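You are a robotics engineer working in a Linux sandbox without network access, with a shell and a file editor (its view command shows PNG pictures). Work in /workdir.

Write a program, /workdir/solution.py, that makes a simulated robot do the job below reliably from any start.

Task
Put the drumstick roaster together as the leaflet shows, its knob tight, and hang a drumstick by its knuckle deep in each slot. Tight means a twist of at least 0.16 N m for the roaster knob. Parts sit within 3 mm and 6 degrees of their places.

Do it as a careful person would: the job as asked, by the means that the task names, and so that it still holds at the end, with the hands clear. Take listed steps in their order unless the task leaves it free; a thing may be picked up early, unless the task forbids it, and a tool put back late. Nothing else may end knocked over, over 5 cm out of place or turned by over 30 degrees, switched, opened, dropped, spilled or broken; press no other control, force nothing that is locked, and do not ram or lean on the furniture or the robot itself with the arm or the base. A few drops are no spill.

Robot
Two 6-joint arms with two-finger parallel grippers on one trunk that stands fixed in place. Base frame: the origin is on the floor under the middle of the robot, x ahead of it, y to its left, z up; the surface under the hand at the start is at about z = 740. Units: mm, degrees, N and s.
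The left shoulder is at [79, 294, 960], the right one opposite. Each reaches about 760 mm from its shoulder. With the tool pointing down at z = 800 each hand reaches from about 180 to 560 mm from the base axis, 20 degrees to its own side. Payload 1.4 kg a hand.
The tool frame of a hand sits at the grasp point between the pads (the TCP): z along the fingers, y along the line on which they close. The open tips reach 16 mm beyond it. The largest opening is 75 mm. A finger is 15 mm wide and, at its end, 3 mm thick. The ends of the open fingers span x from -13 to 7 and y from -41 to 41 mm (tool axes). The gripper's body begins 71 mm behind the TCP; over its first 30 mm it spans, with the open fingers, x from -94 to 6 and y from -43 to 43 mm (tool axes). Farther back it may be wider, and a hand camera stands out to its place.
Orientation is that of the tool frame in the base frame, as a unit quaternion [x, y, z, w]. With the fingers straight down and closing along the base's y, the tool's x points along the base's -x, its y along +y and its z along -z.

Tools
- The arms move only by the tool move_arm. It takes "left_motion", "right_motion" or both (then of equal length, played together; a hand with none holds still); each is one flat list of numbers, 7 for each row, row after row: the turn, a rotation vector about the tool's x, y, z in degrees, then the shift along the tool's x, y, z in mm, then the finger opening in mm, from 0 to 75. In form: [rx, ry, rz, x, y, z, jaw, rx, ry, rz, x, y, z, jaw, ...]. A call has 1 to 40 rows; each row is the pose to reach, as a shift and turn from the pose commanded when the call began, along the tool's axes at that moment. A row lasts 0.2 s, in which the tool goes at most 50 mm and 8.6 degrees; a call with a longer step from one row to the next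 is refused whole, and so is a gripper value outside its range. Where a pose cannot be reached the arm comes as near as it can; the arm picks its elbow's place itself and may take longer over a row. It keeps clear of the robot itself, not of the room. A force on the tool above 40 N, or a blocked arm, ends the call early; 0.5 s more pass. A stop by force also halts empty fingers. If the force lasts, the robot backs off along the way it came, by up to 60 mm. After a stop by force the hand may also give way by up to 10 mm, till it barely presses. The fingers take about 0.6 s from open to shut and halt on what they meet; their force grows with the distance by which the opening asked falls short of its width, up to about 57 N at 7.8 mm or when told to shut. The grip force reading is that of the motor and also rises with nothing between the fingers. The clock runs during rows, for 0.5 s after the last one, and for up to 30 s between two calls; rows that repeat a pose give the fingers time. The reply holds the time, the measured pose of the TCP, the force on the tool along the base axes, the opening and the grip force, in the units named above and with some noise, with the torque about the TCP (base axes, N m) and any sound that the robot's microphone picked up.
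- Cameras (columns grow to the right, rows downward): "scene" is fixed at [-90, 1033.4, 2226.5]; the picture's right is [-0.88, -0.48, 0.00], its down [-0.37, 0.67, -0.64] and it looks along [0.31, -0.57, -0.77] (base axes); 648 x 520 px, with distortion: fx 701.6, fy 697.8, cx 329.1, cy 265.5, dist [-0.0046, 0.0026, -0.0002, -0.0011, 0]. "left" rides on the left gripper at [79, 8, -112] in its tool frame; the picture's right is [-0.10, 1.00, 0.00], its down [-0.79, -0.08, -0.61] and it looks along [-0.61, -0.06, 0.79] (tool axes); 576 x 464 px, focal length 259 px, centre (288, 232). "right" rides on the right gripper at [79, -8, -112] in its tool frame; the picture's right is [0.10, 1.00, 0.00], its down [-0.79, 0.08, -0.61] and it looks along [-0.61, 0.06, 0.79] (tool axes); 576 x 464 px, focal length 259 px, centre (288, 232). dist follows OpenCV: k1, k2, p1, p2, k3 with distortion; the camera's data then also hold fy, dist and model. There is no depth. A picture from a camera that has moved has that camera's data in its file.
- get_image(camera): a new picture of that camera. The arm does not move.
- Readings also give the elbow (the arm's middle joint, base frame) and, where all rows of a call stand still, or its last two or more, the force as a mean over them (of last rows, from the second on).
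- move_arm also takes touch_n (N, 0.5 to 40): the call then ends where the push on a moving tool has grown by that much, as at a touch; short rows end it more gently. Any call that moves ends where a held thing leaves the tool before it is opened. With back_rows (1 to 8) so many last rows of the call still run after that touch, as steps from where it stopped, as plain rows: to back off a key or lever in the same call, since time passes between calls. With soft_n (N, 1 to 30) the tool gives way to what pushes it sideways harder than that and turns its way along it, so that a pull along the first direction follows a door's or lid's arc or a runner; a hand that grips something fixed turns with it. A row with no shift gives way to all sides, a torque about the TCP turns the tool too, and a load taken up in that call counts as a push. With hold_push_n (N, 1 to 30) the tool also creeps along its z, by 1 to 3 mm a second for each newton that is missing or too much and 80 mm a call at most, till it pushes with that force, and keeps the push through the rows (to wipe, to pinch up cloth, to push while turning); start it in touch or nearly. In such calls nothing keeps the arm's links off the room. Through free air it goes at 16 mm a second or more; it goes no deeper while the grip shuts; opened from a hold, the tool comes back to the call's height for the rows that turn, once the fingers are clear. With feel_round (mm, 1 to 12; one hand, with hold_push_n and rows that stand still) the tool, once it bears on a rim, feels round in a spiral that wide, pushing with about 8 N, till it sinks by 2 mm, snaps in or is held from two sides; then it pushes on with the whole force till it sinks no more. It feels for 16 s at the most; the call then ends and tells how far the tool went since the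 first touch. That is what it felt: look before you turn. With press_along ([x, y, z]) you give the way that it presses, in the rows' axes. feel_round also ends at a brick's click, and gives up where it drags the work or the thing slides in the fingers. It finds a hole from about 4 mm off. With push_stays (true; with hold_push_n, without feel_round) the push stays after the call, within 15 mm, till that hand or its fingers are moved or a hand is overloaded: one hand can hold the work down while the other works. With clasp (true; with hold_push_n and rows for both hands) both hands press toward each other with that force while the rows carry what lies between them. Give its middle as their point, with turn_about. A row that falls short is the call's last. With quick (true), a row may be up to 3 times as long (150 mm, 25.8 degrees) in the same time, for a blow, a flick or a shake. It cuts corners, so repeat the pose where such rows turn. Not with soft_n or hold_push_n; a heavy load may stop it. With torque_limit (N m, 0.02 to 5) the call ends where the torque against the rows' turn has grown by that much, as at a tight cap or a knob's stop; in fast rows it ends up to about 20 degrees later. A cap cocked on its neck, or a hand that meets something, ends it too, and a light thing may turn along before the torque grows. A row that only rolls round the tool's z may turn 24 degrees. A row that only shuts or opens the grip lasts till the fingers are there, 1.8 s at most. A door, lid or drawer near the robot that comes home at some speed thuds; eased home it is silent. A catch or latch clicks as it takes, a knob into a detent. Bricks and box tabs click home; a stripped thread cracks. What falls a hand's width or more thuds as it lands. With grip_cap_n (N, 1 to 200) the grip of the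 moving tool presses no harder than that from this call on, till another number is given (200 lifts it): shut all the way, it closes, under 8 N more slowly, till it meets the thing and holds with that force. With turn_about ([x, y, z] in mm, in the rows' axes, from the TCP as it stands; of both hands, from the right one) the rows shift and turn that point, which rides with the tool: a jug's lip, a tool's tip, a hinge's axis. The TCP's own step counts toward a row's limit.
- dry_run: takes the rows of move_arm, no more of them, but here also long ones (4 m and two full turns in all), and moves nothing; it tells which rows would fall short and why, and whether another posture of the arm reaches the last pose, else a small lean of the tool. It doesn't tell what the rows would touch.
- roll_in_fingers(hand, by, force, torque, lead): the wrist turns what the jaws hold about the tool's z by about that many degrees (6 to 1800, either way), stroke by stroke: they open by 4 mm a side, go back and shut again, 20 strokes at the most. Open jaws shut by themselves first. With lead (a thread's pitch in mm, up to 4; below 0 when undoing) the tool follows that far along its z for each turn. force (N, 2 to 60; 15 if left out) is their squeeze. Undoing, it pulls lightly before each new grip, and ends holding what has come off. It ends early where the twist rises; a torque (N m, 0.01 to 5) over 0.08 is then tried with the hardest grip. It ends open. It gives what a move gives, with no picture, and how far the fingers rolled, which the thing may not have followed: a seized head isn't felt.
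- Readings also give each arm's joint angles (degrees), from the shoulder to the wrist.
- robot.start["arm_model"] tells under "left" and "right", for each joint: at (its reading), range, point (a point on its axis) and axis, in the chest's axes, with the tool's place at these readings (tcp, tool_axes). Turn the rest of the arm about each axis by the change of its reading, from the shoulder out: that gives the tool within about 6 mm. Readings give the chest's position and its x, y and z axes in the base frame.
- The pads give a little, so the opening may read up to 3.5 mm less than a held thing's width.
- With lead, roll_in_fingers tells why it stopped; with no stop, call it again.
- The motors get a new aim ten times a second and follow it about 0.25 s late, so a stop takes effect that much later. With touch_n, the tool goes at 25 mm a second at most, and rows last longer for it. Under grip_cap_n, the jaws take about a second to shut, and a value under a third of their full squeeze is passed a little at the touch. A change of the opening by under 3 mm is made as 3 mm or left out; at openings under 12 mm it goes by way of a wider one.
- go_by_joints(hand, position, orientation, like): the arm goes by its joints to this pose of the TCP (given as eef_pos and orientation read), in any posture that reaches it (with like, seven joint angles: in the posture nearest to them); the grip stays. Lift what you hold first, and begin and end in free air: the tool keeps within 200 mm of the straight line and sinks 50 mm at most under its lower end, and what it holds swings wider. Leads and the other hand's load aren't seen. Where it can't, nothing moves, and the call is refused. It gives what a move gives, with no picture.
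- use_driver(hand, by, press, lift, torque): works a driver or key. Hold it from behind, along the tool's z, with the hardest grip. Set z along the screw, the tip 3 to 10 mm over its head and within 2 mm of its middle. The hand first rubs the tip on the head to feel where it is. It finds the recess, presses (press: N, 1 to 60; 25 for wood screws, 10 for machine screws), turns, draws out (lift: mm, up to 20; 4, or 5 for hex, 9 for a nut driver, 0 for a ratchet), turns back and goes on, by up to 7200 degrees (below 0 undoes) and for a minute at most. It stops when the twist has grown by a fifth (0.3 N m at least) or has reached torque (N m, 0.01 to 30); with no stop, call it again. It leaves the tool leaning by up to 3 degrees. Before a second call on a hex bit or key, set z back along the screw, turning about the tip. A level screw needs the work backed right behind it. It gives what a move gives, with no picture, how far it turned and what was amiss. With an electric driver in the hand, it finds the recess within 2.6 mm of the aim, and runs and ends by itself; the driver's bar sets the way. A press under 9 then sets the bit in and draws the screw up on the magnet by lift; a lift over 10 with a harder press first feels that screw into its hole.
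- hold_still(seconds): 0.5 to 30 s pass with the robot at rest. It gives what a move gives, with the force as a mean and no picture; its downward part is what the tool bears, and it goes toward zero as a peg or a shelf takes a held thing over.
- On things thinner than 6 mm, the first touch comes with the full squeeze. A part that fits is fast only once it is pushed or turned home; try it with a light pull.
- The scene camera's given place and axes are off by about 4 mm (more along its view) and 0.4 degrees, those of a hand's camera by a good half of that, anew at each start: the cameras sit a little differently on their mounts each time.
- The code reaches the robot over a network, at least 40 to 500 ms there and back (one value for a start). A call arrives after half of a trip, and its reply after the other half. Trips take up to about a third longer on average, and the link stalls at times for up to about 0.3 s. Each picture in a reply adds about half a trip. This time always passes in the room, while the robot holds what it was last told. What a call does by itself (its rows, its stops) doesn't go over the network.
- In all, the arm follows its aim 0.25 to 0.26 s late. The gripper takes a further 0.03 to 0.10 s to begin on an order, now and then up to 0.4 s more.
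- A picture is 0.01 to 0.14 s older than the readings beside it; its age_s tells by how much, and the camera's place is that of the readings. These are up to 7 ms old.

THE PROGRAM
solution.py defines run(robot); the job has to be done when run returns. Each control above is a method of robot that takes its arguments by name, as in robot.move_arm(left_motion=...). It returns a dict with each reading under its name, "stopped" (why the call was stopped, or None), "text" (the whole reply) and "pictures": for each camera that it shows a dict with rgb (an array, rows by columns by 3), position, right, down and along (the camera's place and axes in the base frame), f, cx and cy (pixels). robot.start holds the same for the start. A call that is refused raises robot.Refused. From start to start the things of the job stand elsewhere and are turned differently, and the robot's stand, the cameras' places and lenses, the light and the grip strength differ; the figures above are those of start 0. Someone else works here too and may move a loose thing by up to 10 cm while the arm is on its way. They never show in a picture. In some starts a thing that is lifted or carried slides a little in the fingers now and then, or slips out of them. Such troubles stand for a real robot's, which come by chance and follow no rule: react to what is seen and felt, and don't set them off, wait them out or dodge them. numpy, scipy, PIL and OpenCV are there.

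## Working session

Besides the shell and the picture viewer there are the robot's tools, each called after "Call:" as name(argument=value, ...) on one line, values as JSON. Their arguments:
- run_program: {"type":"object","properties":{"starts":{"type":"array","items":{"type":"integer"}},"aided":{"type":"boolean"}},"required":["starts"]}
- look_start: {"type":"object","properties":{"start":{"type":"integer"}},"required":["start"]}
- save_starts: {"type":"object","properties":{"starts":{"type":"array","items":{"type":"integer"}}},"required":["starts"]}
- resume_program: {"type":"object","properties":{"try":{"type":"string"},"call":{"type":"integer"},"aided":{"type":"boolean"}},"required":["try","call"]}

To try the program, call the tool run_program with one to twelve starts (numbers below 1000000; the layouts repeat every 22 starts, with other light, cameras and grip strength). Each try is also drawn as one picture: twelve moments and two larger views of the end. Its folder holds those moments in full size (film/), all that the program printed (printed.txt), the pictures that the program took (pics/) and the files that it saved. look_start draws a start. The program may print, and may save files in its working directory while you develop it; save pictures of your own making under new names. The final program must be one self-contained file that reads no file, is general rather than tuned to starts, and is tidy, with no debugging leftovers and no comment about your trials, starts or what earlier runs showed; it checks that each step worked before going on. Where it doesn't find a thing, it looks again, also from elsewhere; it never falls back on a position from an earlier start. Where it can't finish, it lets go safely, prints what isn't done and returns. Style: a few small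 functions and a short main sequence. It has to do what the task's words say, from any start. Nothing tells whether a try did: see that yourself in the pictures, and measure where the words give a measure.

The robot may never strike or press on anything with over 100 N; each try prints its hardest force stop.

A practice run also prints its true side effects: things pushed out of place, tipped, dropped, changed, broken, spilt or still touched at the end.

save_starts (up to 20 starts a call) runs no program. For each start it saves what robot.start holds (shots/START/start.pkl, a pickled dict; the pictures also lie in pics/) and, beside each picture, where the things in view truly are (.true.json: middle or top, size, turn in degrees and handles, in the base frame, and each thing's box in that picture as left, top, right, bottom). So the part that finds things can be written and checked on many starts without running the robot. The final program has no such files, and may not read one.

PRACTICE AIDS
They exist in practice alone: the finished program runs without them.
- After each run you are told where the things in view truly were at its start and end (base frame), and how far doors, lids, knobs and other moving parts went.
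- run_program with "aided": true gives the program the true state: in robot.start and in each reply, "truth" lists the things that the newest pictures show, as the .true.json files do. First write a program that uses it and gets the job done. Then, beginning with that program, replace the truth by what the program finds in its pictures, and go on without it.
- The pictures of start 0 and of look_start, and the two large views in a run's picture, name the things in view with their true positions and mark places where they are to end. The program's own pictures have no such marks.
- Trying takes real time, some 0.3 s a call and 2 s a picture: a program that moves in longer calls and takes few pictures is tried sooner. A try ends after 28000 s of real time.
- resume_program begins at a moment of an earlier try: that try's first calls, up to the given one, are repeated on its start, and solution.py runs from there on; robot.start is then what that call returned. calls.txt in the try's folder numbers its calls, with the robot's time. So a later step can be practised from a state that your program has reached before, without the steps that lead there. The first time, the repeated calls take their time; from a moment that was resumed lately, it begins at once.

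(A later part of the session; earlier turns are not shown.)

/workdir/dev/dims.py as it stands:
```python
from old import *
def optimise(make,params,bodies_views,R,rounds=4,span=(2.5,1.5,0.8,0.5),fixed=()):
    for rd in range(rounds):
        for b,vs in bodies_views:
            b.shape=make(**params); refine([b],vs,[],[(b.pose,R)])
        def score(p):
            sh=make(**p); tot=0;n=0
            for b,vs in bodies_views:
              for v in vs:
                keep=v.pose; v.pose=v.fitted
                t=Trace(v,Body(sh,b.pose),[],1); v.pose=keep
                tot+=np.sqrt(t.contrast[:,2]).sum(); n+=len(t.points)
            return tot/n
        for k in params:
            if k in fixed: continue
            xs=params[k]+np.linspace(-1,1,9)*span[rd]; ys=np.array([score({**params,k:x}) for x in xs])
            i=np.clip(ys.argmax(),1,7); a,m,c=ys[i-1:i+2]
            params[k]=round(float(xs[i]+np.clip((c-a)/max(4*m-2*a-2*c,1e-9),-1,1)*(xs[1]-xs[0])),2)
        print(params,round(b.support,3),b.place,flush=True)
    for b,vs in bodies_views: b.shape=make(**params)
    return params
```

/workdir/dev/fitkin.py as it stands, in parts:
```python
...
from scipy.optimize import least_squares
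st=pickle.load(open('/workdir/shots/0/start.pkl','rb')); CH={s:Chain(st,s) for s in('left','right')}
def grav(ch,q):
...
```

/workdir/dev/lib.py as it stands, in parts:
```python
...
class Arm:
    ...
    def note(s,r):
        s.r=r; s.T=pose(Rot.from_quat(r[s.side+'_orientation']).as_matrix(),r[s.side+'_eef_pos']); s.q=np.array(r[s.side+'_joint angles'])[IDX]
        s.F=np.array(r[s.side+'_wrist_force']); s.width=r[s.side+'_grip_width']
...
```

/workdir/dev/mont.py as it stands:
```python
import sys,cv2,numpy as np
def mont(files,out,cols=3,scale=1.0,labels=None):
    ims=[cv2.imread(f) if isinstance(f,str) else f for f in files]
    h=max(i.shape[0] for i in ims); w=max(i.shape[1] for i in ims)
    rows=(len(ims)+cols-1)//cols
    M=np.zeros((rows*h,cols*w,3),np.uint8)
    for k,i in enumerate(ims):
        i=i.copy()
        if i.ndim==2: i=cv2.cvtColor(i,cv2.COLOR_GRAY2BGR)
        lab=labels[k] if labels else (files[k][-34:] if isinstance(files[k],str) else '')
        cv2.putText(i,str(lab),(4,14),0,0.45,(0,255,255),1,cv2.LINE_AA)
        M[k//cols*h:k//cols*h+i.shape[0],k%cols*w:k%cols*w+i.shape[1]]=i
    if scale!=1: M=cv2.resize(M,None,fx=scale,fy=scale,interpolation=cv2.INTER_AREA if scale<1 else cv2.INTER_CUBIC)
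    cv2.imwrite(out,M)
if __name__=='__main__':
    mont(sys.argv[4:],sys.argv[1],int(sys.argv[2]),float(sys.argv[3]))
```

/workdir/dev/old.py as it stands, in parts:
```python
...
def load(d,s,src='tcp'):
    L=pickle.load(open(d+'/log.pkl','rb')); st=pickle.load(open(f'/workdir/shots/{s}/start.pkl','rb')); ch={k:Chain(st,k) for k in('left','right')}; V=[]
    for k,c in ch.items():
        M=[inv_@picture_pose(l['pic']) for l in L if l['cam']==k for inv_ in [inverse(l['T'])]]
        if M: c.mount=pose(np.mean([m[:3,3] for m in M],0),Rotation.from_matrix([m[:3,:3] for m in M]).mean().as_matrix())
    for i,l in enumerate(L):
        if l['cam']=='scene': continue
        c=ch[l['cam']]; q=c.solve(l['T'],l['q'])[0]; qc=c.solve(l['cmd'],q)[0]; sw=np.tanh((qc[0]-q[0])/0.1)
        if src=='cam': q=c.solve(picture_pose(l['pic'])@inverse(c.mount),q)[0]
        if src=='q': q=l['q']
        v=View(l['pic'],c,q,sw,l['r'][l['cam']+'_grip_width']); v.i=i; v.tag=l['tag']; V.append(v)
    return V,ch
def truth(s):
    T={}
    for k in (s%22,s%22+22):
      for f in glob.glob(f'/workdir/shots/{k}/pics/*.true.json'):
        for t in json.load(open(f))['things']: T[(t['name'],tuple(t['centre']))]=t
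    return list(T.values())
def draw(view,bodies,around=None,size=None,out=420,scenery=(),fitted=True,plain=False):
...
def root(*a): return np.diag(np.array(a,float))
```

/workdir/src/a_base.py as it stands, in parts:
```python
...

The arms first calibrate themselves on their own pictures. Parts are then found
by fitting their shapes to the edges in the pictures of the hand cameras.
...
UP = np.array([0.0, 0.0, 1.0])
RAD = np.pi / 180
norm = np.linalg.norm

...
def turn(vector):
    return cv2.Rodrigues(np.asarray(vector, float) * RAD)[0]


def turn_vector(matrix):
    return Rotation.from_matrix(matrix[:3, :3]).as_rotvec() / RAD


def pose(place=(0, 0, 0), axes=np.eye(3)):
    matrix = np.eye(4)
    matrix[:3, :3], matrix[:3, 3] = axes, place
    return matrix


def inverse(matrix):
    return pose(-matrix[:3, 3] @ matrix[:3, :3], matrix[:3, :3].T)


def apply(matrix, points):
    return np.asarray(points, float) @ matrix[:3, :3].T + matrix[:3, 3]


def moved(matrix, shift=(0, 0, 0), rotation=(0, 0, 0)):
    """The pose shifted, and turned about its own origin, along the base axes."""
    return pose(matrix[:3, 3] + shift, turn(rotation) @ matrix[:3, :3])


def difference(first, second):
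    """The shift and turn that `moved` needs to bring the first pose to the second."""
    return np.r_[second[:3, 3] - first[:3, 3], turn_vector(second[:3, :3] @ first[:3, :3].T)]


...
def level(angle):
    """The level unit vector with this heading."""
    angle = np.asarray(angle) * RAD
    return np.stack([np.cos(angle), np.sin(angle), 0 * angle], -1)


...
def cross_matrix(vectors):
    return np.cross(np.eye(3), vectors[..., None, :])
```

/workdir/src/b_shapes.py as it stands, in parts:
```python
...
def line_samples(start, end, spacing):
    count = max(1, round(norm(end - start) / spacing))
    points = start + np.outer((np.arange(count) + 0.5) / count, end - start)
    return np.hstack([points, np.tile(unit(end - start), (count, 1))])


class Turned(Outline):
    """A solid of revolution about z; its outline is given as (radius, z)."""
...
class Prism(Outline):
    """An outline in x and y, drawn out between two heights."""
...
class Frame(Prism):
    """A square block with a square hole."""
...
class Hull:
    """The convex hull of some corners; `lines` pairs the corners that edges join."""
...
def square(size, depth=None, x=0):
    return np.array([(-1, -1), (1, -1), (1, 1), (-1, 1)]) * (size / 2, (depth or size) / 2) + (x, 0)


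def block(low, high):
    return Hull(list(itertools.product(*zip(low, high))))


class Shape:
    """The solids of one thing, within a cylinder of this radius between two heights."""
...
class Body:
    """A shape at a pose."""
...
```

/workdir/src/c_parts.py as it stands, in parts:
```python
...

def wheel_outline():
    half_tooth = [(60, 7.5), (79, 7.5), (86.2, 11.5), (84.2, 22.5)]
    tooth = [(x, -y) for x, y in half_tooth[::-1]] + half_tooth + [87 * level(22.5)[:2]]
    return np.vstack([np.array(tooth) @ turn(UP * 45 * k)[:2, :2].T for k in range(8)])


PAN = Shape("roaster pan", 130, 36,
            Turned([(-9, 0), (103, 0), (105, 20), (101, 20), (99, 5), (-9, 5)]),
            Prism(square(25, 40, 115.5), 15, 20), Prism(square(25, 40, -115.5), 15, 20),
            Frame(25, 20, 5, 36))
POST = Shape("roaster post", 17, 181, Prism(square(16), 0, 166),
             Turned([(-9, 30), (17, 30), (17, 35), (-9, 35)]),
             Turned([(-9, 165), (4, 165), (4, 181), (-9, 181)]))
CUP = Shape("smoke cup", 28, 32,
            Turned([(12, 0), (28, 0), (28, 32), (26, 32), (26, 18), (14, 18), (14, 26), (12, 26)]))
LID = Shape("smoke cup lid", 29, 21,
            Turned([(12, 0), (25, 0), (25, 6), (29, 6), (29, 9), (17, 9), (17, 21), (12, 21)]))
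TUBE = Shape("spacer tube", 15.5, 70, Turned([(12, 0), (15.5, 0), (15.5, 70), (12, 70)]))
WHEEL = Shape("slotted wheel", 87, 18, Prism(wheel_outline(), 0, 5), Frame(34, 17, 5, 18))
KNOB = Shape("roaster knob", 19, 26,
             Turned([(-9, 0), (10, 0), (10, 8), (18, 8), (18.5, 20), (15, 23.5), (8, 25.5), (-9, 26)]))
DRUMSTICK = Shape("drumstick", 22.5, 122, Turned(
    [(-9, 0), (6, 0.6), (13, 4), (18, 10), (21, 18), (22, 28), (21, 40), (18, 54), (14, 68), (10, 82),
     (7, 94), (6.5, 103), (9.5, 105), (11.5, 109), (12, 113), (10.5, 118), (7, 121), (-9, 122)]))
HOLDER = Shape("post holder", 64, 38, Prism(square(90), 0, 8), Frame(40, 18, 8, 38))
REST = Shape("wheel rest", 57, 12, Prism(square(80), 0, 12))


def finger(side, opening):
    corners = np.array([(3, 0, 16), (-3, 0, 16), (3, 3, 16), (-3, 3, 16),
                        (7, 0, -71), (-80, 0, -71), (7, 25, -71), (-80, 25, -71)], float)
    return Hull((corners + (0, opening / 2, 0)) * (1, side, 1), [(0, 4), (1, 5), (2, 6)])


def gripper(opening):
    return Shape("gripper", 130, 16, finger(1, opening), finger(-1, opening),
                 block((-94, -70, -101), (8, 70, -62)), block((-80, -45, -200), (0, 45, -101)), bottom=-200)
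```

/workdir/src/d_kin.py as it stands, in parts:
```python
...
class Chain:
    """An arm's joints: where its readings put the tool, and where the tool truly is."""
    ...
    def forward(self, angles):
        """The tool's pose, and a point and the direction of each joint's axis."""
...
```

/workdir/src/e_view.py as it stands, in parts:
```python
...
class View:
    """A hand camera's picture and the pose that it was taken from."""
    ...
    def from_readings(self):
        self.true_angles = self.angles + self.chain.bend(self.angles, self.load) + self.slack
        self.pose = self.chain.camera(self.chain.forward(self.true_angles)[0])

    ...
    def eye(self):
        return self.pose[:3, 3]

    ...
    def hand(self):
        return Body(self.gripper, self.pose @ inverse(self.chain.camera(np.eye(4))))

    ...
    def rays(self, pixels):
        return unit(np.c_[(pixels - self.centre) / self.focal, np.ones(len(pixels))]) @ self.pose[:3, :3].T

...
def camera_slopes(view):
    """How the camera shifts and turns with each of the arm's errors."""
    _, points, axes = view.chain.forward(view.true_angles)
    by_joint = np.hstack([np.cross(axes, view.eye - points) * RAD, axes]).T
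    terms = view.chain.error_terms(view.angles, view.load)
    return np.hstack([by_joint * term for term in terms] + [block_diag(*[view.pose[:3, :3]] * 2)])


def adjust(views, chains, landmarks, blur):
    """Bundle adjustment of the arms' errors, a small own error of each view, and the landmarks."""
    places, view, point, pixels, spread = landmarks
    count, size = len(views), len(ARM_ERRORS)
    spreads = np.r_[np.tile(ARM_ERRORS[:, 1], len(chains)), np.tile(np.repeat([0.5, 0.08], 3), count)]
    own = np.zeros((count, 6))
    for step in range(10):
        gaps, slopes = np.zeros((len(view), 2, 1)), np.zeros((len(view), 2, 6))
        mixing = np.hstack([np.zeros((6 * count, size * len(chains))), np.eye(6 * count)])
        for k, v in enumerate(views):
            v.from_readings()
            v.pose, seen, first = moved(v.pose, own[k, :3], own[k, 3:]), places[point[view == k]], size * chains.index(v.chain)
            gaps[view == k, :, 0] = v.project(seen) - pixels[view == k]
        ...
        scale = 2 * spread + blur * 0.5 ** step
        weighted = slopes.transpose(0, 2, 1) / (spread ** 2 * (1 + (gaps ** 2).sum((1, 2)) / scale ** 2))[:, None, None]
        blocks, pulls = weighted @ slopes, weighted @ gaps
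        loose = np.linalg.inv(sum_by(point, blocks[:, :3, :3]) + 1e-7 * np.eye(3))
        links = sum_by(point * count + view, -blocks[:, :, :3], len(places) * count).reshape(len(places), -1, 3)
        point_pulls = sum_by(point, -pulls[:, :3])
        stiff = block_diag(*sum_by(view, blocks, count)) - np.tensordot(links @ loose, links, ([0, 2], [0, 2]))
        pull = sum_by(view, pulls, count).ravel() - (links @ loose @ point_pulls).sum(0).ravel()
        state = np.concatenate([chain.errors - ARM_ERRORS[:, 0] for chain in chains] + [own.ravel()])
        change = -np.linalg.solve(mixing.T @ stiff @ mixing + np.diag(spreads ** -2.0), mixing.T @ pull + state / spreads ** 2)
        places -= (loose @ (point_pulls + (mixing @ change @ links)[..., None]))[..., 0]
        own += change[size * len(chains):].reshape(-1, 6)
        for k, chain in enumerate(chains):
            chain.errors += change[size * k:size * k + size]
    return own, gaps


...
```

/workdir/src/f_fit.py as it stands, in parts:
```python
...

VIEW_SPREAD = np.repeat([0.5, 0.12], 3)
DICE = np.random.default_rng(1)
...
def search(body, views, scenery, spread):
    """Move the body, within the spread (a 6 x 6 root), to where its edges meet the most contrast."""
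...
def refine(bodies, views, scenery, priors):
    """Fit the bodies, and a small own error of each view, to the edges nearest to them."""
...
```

View /workdir/viz/m1.png

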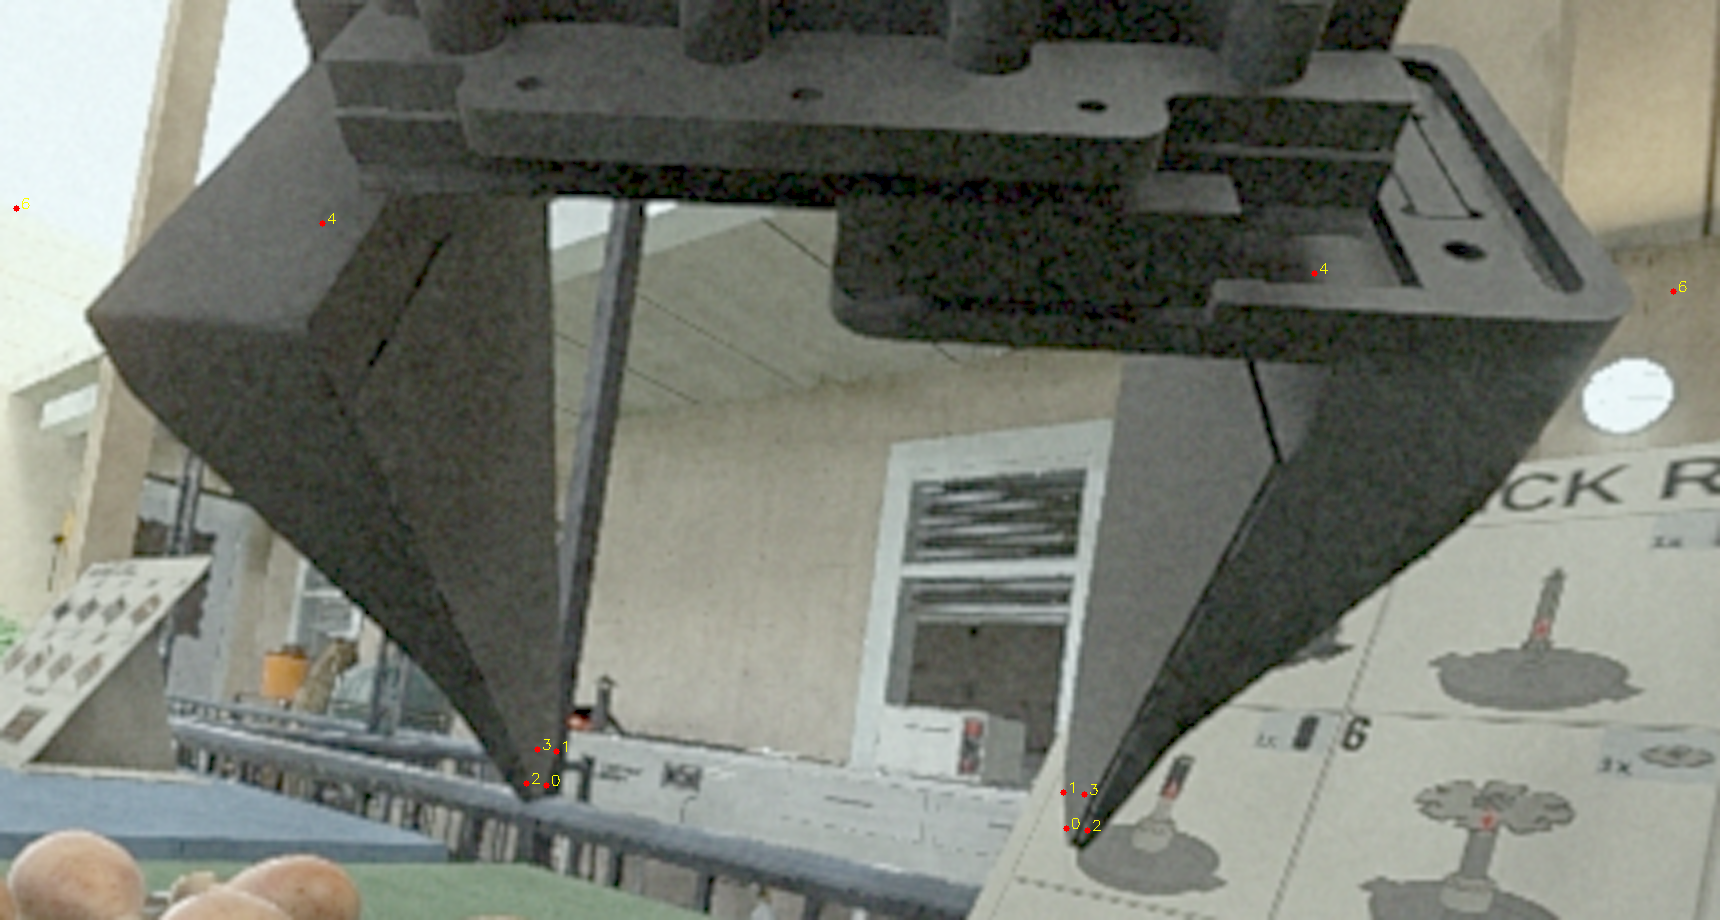

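View /workdir/viz/m2.png

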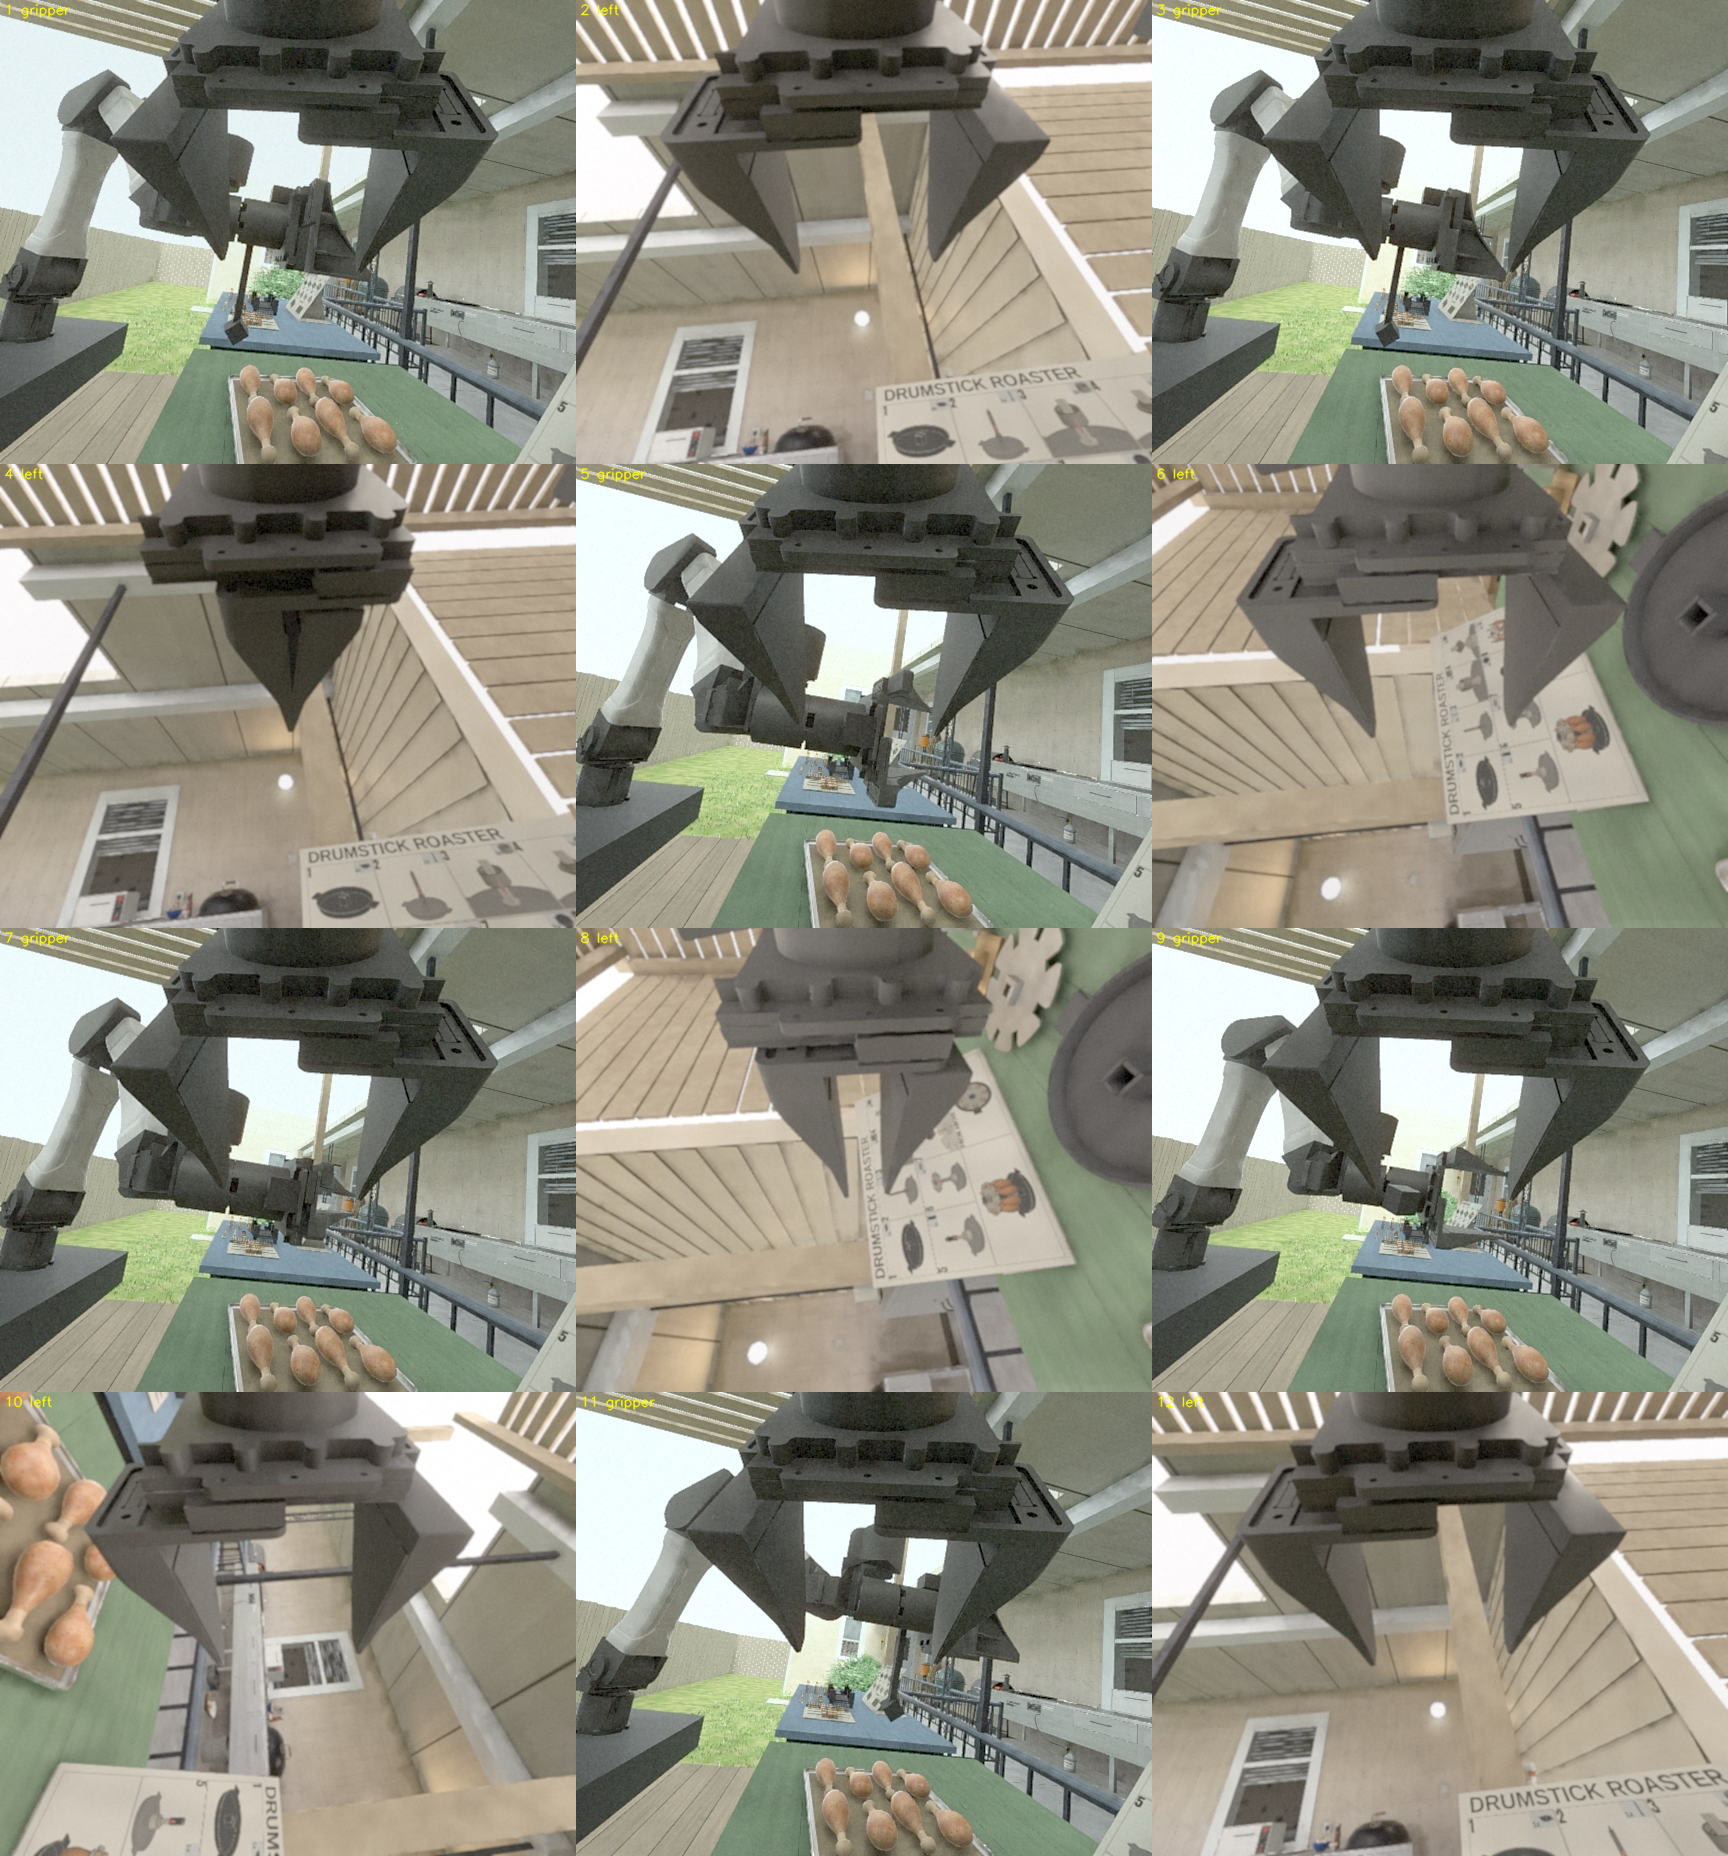

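```bash
cd /workdir; cat > dev/t6.py <<'E'
from old import *
V,ch=load('runs/007_start0',0,'cam')
for k,e in pickle.load(open('viz/cal7.pkl','rb')).items(): ch[k].errors=e; print(k,e[18:],ch[k].mount[:3,3])
for v in V: v.from_readings()
v=[v for v in V if v.i==15][0]; I=inverse(v.hand.pose); eye=apply(I,v.eye)
def bp(q,ax,val):
    p=np.array([[575-(q[0]/4-.5+90),463-(q[1]/4-.5+60)]]); r=I[:3,:3]@v.rays(p)[0]; return eye+r*(val-eye[ax])/r[ax]
for q in [(1075,848),(1065,800),(1066,750),(1075,640),(1095,510),(1120,365)]: print('R in',bp(q,1,-37.5))
for q in [(555,793),(561,740),(560,600),(555,400),(548,200)]: print('L in',bp(q,1,37.5))
for q in [(1140,670),(1275,465)]: print('R near in',bp(q,1,-37.5))
for q in [(1082,848),(1200,728),(1330,625),(1470,520),(1575,385),(1632,300)]: print('R out',bp(q,0,6))
for q in [(527,800),(420,660),(300,555),(130,400),(87,315)]: print('L out',bp(q,0,6))
E
python dev/t6.py
```

```text
left [0. 0. 0. 0. 0. 0.] [  79.46    7.88 -112.97]
right [ 1.03  0.11 -1.07 -0.12  0.12  0.02] [  80.15   -7.53 -111.45]
R in [  8.41 -37.5   11.84]
R in [ -1.45 -37.5   15.45]
R in [ -8.28 -37.5   12.67]
R in [-20.72 -37.5    2.53]
R in [-30.62 -37.5  -13.69]
R in [-39.31 -37.5  -31.08]
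L in [ 1.49 37.5  20.48]
L in [-5.44 37.5  16.44]
L in [-18.13  37.5   -1.02]
L in [-33.33  37.5  -24.73]
L in [-45.98  37.5  -46.04]
R near in [  5.47 -37.5  -22.91]
R near in [ 14.38 -37.5  -59.29]
R out [  6.   -39.46  15.81]
R out [  6.   -46.65 -13.88]
R out [  6.   -53.9  -32.82]
R out [  6.   -60.23 -47.79]
R out [  6.   -61.07 -62.22]
R out [  6.   -60.89 -69.59]
L out [ 6.   39.6  15.53]
L out [  6.    46.34 -15.47]
L out [  6.    54.74 -32.44]
L out [  6.    63.68 -52.01]
L out [  6.    62.85 -60.98]
```

```bash
cd /workdir; cat > dev/t7.py <<'E'
from old import *
for s in (0,5):
  st=pickle.load(open(f'shots/{s}/start.pkl','rb'))
  for side in ('left','right'):
    c=Chain(st,side); q=np.array([0,0,90,0,90,0.])
    T,p,a=c.forward(q); print(s,side,st['chest position'],c.limits.tolist()); print(np.c_[p,a].round(3)) if s==0 else print(p[0]); 
    if s==0: print(T.round(3))
print(st['arm_model']['left'].keys())
names={}
for s in range(22):
    for t in truth(s): names.setdefault(t['name'],[]).append(s)
print({k:len(set(v)) for k,v in names.items()})
for s in range(22):
    T={t['name']:t for t in truth(s)}
    print(s,' '.join(f"{n.split()[-1][:5]}({T[n]['centre'][0]:.0f},{T[n]['centre'][1]:.0f}"+(f",{T[n]['yaw']:.0f}" if n in('roaster pan','sheet pan') or T[n]['tilt']>3 else '')+')' for n in ['roaster pan','sheet pan','slotted wheel','post holder','roaster post','smoke cup','smoke cup lid','spacer tube','roaster knob'] if n in T))
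E
python dev/t7.py
```

```text
0 left [0.0, 0.0, 960.0] [[-148.0, 173.0], [-88.0, 118.0], [2.0, 175.0], [-88.0, 88.0], [2.0, 178.0], [-118.0, 118.0]]
[[  60.    300.    919.1     0.      0.     -1.  ]
 [  79.96  299.99  960.      0.      1.      0.  ]
 [  79.95  299.97 1224.04    0.      1.      0.  ]
 [ 325.01  300.03 1284.02    0.      1.      0.  ]
 [ 399.04  300.04 1323.49   -0.      0.      1.  ]
 [ 434.31  300.03 1283.95   -1.     -0.     -0.  ]]
[[   0.     -0.      1.    565.27]
 [  -0.      1.      0.    299.98]
 [  -1.     -0.      0.   1240.01]
 [   0.      0.      0.      1.  ]]
0 right [0.0, 0.0, 960.0] [[-148.0, 173.0], [-88.0, 118.0], [2.0, 175.0], [-88.0, 88.0], [2.0, 178.0], [-118.0, 118.0]]
[[  60.   -300.    919.1     0.      0.      1.  ]
 [  80.   -299.97  960.      0.      1.      0.  ]
 [  80.01 -300.01 1224.02    0.      1.      0.  ]
 [ 324.98 -299.97 1283.97    0.      1.      0.  ]
 [ 399.02 -300.05 1323.48   -0.      0.     -1.  ]
 [ 434.29 -300.   1284.02    1.      0.     -0.  ]]
[[  -0.     -0.      1.    565.31]
 [   0.      1.      0.   -300.01]
 [  -1.      0.     -0.   1239.97]
 [   0.      0.      0.      1.  ]]
5 left [0.1, 0.1, 959.9] [[-148.0, 173.0], [-88.0, 118.0], [2.0, 175.0], [-88.0, 88.0], [2.0, 178.0], [-118.0, 118.0]]
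[ 60.1 300.1 919. ]
5 right [0.1, 0.1, 959.9] [[-148.0, 173.0], [-88.0, 118.0], [2.0, 175.0], [-88.0, 88.0], [2.0, 178.0], [-118.0, 118.0]]
[  60.1 -299.9  919. ]
dict_keys(['at', 'range', 'point', 'axis', 'slides', 'tcp', 'tool_axes'])
{'roaster pan': 22, 'roaster post': 22, 'smoke cup': 22, 'smoke cup lid': 22, 'spacer tube': 22, 'slotted wheel': 22, 'chicken drumstick': 22, 'roaster knob': 22, 'sheet pan': 13, 'post holder': 14, 'wheel rest': 2, 'chicken skewer': 1}
0 pan(536,16,-94) pan(549,339,-85) wheel(550,-230) holde(560,-382) post(503,-395) cup(365,111) lid(415,-439) tube(362,-116) knob(421,-210)
1 pan(433,-153,6) pan(427,148,-93) wheel(500,-380) holde(520,-520) post(588,-519) cup(324,-366) lid(486,-663) tube(373,-446) knob(282,-501)
2 pan(561,-83,22) pan(496,278,-115) wheel(550,-330) holde(570,-470) post(465,-548) cup(380,-546) lid(405,-421) tube(716,-560) knob(354,-276)
3 pan(570,20,-90) pan(514,371,-83) wheel(672,-216,-87) post(546,-469,33) cup(413,-71) lid(489,-448) tube(494,-199) knob(412,-246)
4 pan(499,-90,-94) wheel(550,-330) holde(570,-470) post(524,-552) cup(441,-575) lid(333,-214) tube(427,-297) knob(424,-479)
5 pan(545,-133,-95) pan(465,192,-98) wheel(550,-380) post(539,-617) cup(380,-454) lid(373,-290) tube(345,-157) knob(462,-528)
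6 pan(531,-18,87) pan(507,322,-106) wheel(583,-270) holde(570,-420) post(316,-408) cup(415,-348) lid(342,-197) tube(482,-446) knob(446,-521)
7 pan(470,-80,-90) pan(442,259,-89) wheel(469,-315) post(284,-375) cup(299,-292) lid(323,-556) tube(293,-466) knob(430,-561)
8 pan(521,-86,-85) wheel(550,-330) holde(570,-470) post(424,-499) cup(386,-275) lid(356,-388) tube(572,-594) knob(489,-466)
9 pan(498,-186,-95) pan(459,157,-102) wheel(500,-430) holde(512,-587) post(542,-738,-163) cup(318,-123) lid(303,-460) tube(319,-576) knob(281,-262)
10 pan(571,-39,-166) pan(508,327,-70) wheel(563,-275) post(346,-281) cup(346,-112) lid(621,-557) tube(412,-269) knob(427,-460)
11 pan(476,12,10) wheel(550,-230) holde(570,-370) post(440,-421) cup(406,-186) lid(335,-307) tube(406,-346) knob(377,-459)
12 pan(524,-72,-91) pan(494,250,-86) wheel(465,-323) post(670,-174) cup(344,-174) lid(312,-314) tube(351,-475) knob(523,-588)
13 pan(546,-181,95) wheel(606,-425) holde(620,-570) post(465,-395) cup(388,-429) lid(427,-539) tube(416,-628) knob(512,-649)
14 pan(558,-54,-9) pan(533,281,-95) wheel(550,-280) holde(570,-420) post(308,-421) cup(492,-519) lid(326,-210) tube(315,-96) knob(357,-487)
15 pan(515,-85,86) wheel(550,-330) holde(570,-470) post(329,-446) cup(333,-98) lid(342,-244) tube(349,-559) knob(520,-603)
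16 pan(482,-164,3) wheel(552,-401) holde(520,-570) post(597,-632) cup(374,-466) lid(301,-567) tube(377,-313) knob(550,-702)
17 pan(458,16,-84) pan(449,337,-89) wheel(500,-230) holde(490,-403) post(557,-434) cup(365,-171) lid(338,-314) tube(257,-297) knob(331,-435)
18 pan(504,-159,3) wheel(502,-376) post(342,-603) cup(295,-62) lid(353,-518) tube(302,-239) knob(364,-318)
19 pan(453,-179,-97) wheel(500,-430) post(472,-606) cup(350,-414) lid(319,-510) tube(289,-227) knob(295,-619)
20 pan(533,-41,85) pan(510,299,-98) wheel(550,-280) post(425,-309) cup(327,-26) lid(467,-550) tube(351,-377) knob(384,-448)
21 pan(554,25,-93) wheel(542,-220) holde(559,-376) post(613,-386) cup(372,-213) lid(362,-444) tube(402,-347) knob(491,-486)
```

```bash
cd /workdir; cat > src/d_kin.py <<'E'
# ---------------------------------------------------------------- kinematics

# From each joint to the next and on to the TCP, with the upper arm upright and the rest stretched ahead.
LINKS = np.array([(20, 0, 0), (0, 0, 264), (245, 0, 60), (74, 0, 0), (0, 0, 0), (166.3, 0, -44)])
JOINT_AXES = [2, 1, 1, 1, 2, 0]
TOOL_AXES = np.array([(0, 0, 1), (0, 1, 0), (-1, 0, 0)])
LIMITS = np.array([(-120, 120), (-88, 118), (-88, 85), (-88, 88), (-88, 88), (-118, 118)])
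LINK_MASSES = np.array([1.4, 1.0, 0.45, 0.4, 0.65])
# What makes an arm differ from its readings, as (mean, spread): the joints' zeros, their
# give per N m, their play under gravity, and the shift and turn of the camera on its mount.
ARM_ERRORS = np.array([(0, 1.5), (0, 0.5), (0, 0.5), (0, 2.5), (0, 2), (0, 3),
                       (0, 0.001), (0.05, 0.02), (0.05, 0.03), (0.45, 0.3), (0.7, 0.4), (0.5, 0.1),
                       (0, 0.001), (0, 0.02), (0, 0.02), (0.1, 0.05), (0.1, 0.1), (0.25, 0.15),
                       (0, 1.5), (0, 1.5), (0, 1.5), (0, 0.2), (0, 0.2), (0, 0.2)])
SWING_PLAY = 0.13


def picture_pose(picture):
    axes = np.c_[picture["right"], picture["down"], picture["along"]]
    return pose(picture["position"], Rotation.from_matrix(axes).as_matrix())


def read_pose(reply, side):
    return pose(reply[side + "_eef_pos"], Rotation.from_quat(reply[side + "_orientation"]).as_matrix())


def joint_room(angles):
    """How far the joints are from the nearest limit; below zero where the pose is out of reach."""
    return np.nan_to_num(np.minimum(angles - LIMITS[:, 0], LIMITS[:, 1] - angles).min(-1), nan=-99)


class Chain:
    """An arm's joints: where its readings put the tool, and where the tool truly is."""

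    def __init__(self, start, side):
        chest = pose(start["chest position"], np.array(start["chest axes"]).T)
        first, second = apply(chest, start["arm_model"][side]["point"][:2])
        self.base = np.r_[first[:2], second[2]]
        self.mount = inverse(read_pose(start, side)) @ picture_pose(start["pictures"][side])
        self.errors, self.spreads = ARM_ERRORS.T.copy()
        self.expected = self.errors.copy()

    def forward(self, angles):
        """The tool's pose, and a point and the direction of each joint's axis."""
        axes, points, directions = np.eye(3), [self.base + 0 * angles[..., :3]], []
        for k, (link, axis) in enumerate(zip(LINKS, JOINT_AXES)):
            axes = axes @ turn(angles[..., k, None] * np.eye(3)[axis])
            directions.append(axes[..., axis])
            points.append(points[-1] + axes @ link)
        return pose(points[-1], axes @ TOOL_AXES), np.stack(points[:-1], -2), np.stack(directions, -2)

    def solve(self, tool):
        """The joint angles for poses of the tool; not numbers where there are none."""
        axes = tool[..., :3, :3] @ TOOL_AXES.T
        wrist = tool[..., :3, 3] - axes @ LINKS[5] - self.base
        swing = np.arctan2(wrist[..., 1], wrist[..., 0])
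        rest = turn(-swing[..., None] / RAD * UP) @ axes
        pitch = np.arctan2(-rest[..., 2, 0], rest[..., 0, 0])
        out = np.hypot(wrist[..., 0], wrist[..., 1]) - LINKS[0, 0] - LINKS[3, 0] * np.cos(pitch)
        up = wrist[..., 2] + LINKS[3, 0] * np.sin(pitch)
        upper, fore = norm(LINKS[1:3], axis=1)
        cosine = (out ** 2 + up ** 2 - upper ** 2 - fore ** 2) / (2 * upper * fore)
        fold = np.arccos(np.where(abs(cosine) < 0.985, cosine, np.nan))
        shoulder = np.arctan2(out, up) - np.arctan2(fore * np.sin(fold), upper + fore * np.cos(fold))
        elbow = fold - np.arctan2(LINKS[2, 0], LINKS[2, 2])
        return np.stack([swing, shoulder, elbow, pitch - shoulder - elbow, np.arcsin(np.clip(rest[..., 1, 0], -1, 1)),
                         np.arctan2(-rest[..., 1, 2], rest[..., 1, 1])], -1) / RAD

    def slopes(self, angles, point):
        """How a point on the tool shifts, and the tool turns, with each joint."""
        _, points, axes = self.forward(angles)
        return np.hstack([np.cross(axes, point - points) * RAD, axes]).T

    def error_terms(self, angles, load):
        """What each joint's zero, give and play get multiplied by, with `load` kg in the hand."""
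        tool, points, axes = self.forward(angles)
        centres = [points[1:3].mean(0), points[2:4].mean(0), points[4], apply(tool, (-44, 0, -131))]
        centres, masses = np.array(centres + [apply(tool, (-40, 0, -80)), tool[:3, 3]]), np.r_[LINK_MASSES, load]
        carried = np.triu(np.ones((6, 6)), -1) * masses
        moments = carried @ centres - carried.sum(1)[:, None] * points
        torques = (np.cross(moments, -UP) * axes).sum(1) * 9.81e-3
        return np.array([np.ones(6), torques, np.tanh(torques / 0.05)])

    def bend(self, angles, load):
        """By how much the true joint angles exceed the read ones."""
        return (self.errors[:18].reshape(3, 6) * self.error_terms(angles, load)).sum(0)

    def camera(self, tool):
        return tool @ self.mount @ pose(self.errors[18:21], turn(self.errors[21:]))


E
python - <<'E'
p='/workdir/src/a_base.py'; s=open(p).read()
s=s.replace('''    return cv2.Rodrigues(np.asarray(vector, float) * RAD)[0]
''','''    """The matrices of rotation vectors."""
    cross = cross_matrix(np.asarray(vector, float) * RAD)
    angle = norm(vector, axis=-1)[..., None, None] / 180
    return np.eye(3) + np.sinc(angle) * cross + 0.5 * np.sinc(angle / 2) ** 2 * cross @ cross
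''')
s=s.replace("return Rotation.from_matrix(matrix[:3, :3]).as_rotvec() / RAD","return Rotation.from_matrix(matrix[..., :3, :3]).as_rotvec() / RAD")
s=s.replace('''    matrix = np.eye(4)
    matrix[:3, :3], matrix[:3, 3] = axes, place
''','''    matrix = np.zeros(np.broadcast_shapes(np.shape(place)[:-1], np.shape(axes)[:-2]) + (4, 4))
    matrix[..., :3, :3], matrix[..., :3, 3], matrix[..., 3, 3] = axes, place, 1
''')
s=s.replace("return pose(-matrix[:3, 3] @ matrix[:3, :3], matrix[:3, :3].T)","return np.linalg.inv(matrix)")
s=s.replace("return np.asarray(points, float) @ matrix[:3, :3].T + matrix[:3, 3]","""shift = matrix[..., None, :3, 3] if matrix.ndim > 2 else matrix[:3, 3]
    return np.asarray(points, float) @ matrix[..., :3, :3].swapaxes(-1, -2) + shift""")
s=s.replace("return pose(matrix[:3, 3] + shift, turn(rotation) @ matrix[:3, :3])","return pose(matrix[..., :3, 3] + shift, turn(rotation) @ matrix[..., :3, :3])")
s=s.replace("    return np.cross(np.eye(3), vectors[..., None, :])","    return (vectors @ CROSS).reshape(vectors.shape + (3,))")
s=s.replace("norm = np.linalg.norm","CROSS = np.cross(np.eye(3), np.eye(3)[:, None]).reshape(3, 9)\nnorm = np.linalg.norm")
open(p,'w').write(s)
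p='/workdir/src/e_view.py'; s=open(p).read()
s=s.replace('''    _, points, axes = view.chain.forward(view.true_angles)
    by_joint = np.hstack([np.cross(axes, view.eye - points) * RAD, axes]).T
''','''    by_joint = view.chain.slopes(view.true_angles, view.eye)
''')
s=s.replace("spreads = np.r_[np.tile(ARM_ERRORS[:, 1], len(chains)), np.tile(np.repeat([0.5, 0.08], 3), count)]","spreads = np.concatenate([chain.spreads for chain in chains] + [view.spread for view in views])")
s=s.replace("chain.errors - ARM_ERRORS[:, 0] for","chain.errors - chain.expected for")
open(p,'w').write(s)
p='/workdir/dev/old.py'; s=open(p).read()
s=s.replace("q=c.solve(l['T'],l['q'])[0]; qc=c.solve(l['cmd'],q)[0]","q=c.solve(l['T']); qc=c.solve(l['cmd'])").replace("inverse(c.mount),q)[0]","inverse(c.mount))")
open(p,'w').write(s)
p='/workdir/src/c_parts.py'; s=open(p).read()
i=s.index('def wheel_outline'); 
s=s[:i]+'''def wheel_outline():
    half = [(59.7, 7.5), (81.3, 7.5), (86.2, 11.8), (84.1, 22.5)]
    slot = [(x, -y) for x, y in half[::-1]] + half + [87 * level(22.5)[:2]]
    return np.vstack([np.array(slot) @ turn(UP * 45 * k)[:2, :2].T for k in range(8)])


PAN = Shape("roaster pan", 130, 36,
            Turned([(-9, 0), (98, 0), (105, 20), (100, 20), (93, 4), (-9, 4)]),
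            Prism(square(24, 50, 116), 14, 19), Prism(square(24, 50, -116), 14, 19),
            Frame(27, 19.7, 4, 34.5))
POST = Shape("roaster post", 17, 181, Prism(square(16), 0, 166),
             Turned([(-9, 30), (17, 30), (17, 35), (-9, 35)]),
             Turned([(-9, 165), (4, 165), (4, 181), (-9, 181)]))
CUP = Shape("smoke cup", 28, 32,
            Turned([(11.5, 0), (28, 0), (28, 32), (24.9, 32), (24.9, 4), (14.9, 4), (14.9, 23.5), (11.5, 23.5)]))
LID = Shape("smoke cup lid", 29, 21,
            Turned([(11.5, 0), (24.6, 0), (24.6, 6.5), (29, 6.5), (29, 9), (17, 9), (17, 21), (11.5, 21)]))
TUBE = Shape("spacer tube", 15.5, 70, Turned([(11.55, 0), (15.45, 0), (15.45, 70), (11.55, 70)]))
WHEEL = Shape("slotted wheel", 87, 18, Prism(wheel_outline(), 0, 4), Frame(31.7, 16.3, 4, 18))
KNOB = Shape("roaster knob", 19, 26, Turned(
    [(-9, 0), (12.7, 0), (12.7, 8.2), (18.6, 8.2), (18.7, 20), (14.5, 23.2), (9, 25.3), (4, 26), (-9, 26)]))
DRUMSTICK = Shape("drumstick", 22.5, 122, Turned(
    [(-9, 0), (6, 0.6), (13, 4), (18, 10), (21, 18), (22, 28), (21, 40), (18, 54), (14, 68), (10, 82),
     (7, 94), (6.5, 103), (9.5, 105), (11.5, 109), (12, 113), (10.5, 118), (7, 121), (-9, 122)]))
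HOLDER = Shape("post holder", 64, 38, Prism(square(90), 0, 8), Frame(40, 18, 8, 38))
REST = Shape("wheel rest", 57, 12, Prism(square(80), 0, 12))

# A finger from its tip back, as z, its thickness, and the x of its edge away from the camera.
FINGER = np.array([(15.7, 2, -4), (1, 5.4, -19.5), (-14.5, 9, -29.5), (-32.6, 16.8, -39.5), (-50, 24.5, -52), (-64, 24.5, -85)])


def finger_corners(side, opening):
    """For each cut through the finger: its corners on the pad's face, then those on its back."""
    return np.array([[(x, side * (opening / 2 + y), z) for y in (0, thick) for x in (6, far)] for z, thick, far in FINGER])


def gripper(opening):
    fingers = [finger_corners(side, opening) for side in (1, -1)]
    return Shape("gripper", 130, 16, *[Hull(f[:3].reshape(-1, 3), [(2, 10), (1, 5), (5, 9)]) for f in fingers],
                 *[Hull(f[2:].reshape(-1, 3), [(2, 6), (6, 10), (1, 5)]) for f in fingers],
                 block((-94, -64, -101), (8, 64, -62)), block((-80, -45, -200), (0, 45, -101)), bottom=-200)


'''
open(p,'w').write(s)
E
sed -i 's/VIEW_SPREAD = np.repeat(\[0.5, 0.12\], 3)/VIEW_SPREAD = np.repeat([0.5, 0.1], 3)/' src/f_fit.py
cat > dev/t8.py <<'E'
from old import *
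st=pickle.load(open('shots/0/start.pkl','rb'))
for side in ('left','right'):
    c=Chain(st,side); T=read_pose(st,side); q=c.solve(T); print(q,st[side+'_joint angles'],difference(T,c.forward(q)[0]))
Q=np.random.default_rng(0).uniform(-60,60,(1000,6)); t=time.time(); T=c.forward(Q)[0]; print(time.time()-t); Q2=c.solve(T); print(time.time()-t,np.nanmedian(abs(Q2-Q)),(abs(Q2-Q).max(1)<1e-6).mean())
class Wire:
    def __init__(s,*lines): s.lines=[np.array(l,float) for l in lines]
    def solid_distance(s,p): return np.full(len(p),99.)
    def edges(s,eye,sp):
        for l in s.lines:
            for a,b in zip(l,l[1:]): yield line_samples(a,b,sp)
NONE=Shape('none',1,1,Wire())
def fingers(t0=2,t1=9,t2=16.8,t3=24.5,f0=-6,f1=-19.5,f2=-29.5,f3=-39.5,zt=15.7):
    W=[]
    for s in (1,-1):
        W+=[[(6,s*(37.5+t),z) for t,z in ((t0,zt),(t1,-14.5),(t2,-32.6),(t3,-50))],[(x,s*37.5,z) for x,z in ((f0,15),(f1,1),(f2,-14.5),(f3,-32.6))]]
    return Shape('f',60,16,Wire(*W),bottom=-50)
BV=[]
for s in range(40):
  st=pickle.load(open(f'shots/{s}/start.pkl','rb'))
  for side in ('left','right'):
    c=Chain(st,side); v=View(st['pictures'][side],c,c.solve(read_pose(st,side)),0,75); v.gripper=NONE; v.spread=np.full(6,.01); v.side=side
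    BV.append((Body(fingers(),v.hand.pose),[v]))
from dims import optimise
import inspect
R=root(1.5,1.5,1.5,.2,.2,.2)
P={k:v.default for k,v in inspect.signature(fingers).parameters.items()}
for it in range(2):
    for b,vs in BV: b.pose=vs[0].hand.pose; search(b,vs,[],R); refine([b],vs,[],[(vs[0].hand.pose,R)])
    D=np.array([np.r_[(inverse(vs[0].hand.pose)@b.pose)[:3,3],turn_vector(inverse(vs[0].hand.pose)@b.pose),b.support] for b,vs in BV]); print(D[::2].mean(0),D[1::2].mean(0),D.std(0),np.sort(D[:,6])[:5],np.sqrt(np.diag(b.doubt)))
    if it==0: optimise(fingers,P,BV[:30],R*.3,3,(1.5,.8,.5))
mont([draw(vs[0],[b],out=600,around=apply(b.pose,(0,0,-15)),size=75) for b,vs in BV[:6]],'viz/m1.png',3)
E
python dev/t8.py
```

```text
[-16.91  14.41   3.38  72.    -0.3  -16.91] [16.9, 14.4, 0.0, 93.3, 72.1, 89.6, 16.9] [ 0.  0. -0.  0.  0.  0.]
[-22.46   6.13   4.86  78.69  -0.49 -22.23] [-22.4, 6.1, 0.0, 94.8, 78.7, 90.5, -22.2] [ 0. -0. -0. -0. -0.  0.]
0.0017514228820800781
0.0022940635681152344 1.4210854715202004e-14 0.867
[ 0.72  0.45 -2.03 -0.05  0.03  0.02  0.68] [ 0.21 -0.1  -1.09  0.04  0.03 -0.01  0.7 ] [1.88 1.59 1.8  0.07 0.02 0.04 0.07] [0.45 0.45 0.47 0.53 0.54] [0.17 0.14 0.42 0.14 0.17 0.18]
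{'t0': 2.1, 't1': 8.81, 't2': 16.8, 't3': 23.95, 'f0': -6.71, 'f1': -18.7, 'f2': -28.9, 'f3': -39.86, 'zt': 15.34} 0.668 [ 292.51 -422.5   954.62]
{'t0': 2.2, 't1': 8.69, 't2': 16.87, 't3': 23.75, 'f0': -7.18, 'f1': -18.33, 'f2': -28.96, 'f3': -39.77, 'zt': 15.43} 0.681 [ 292.66 -422.6   954.42]
{'t0': 2.24, 't1': 8.64, 't2': 16.88, 't3': 23.71, 'f0': -7.29, 'f1': -18.31, 'f2': -29.0, 'f3': -39.63, 'zt': 15.46} 0.7 [ 292.74 -422.62  954.33]
[ 0.72  0.46 -1.91 -0.06  0.03  0.02  0.7 ] [ 0.19 -0.1  -0.89  0.04  0.02 -0.01  0.71] [1.9  1.6  1.88 0.08 0.02 0.04 0.07] [0.45 0.47 0.49 0.5  0.56] [0.17 0.14 0.42 0.14 0.17 0.18]
```

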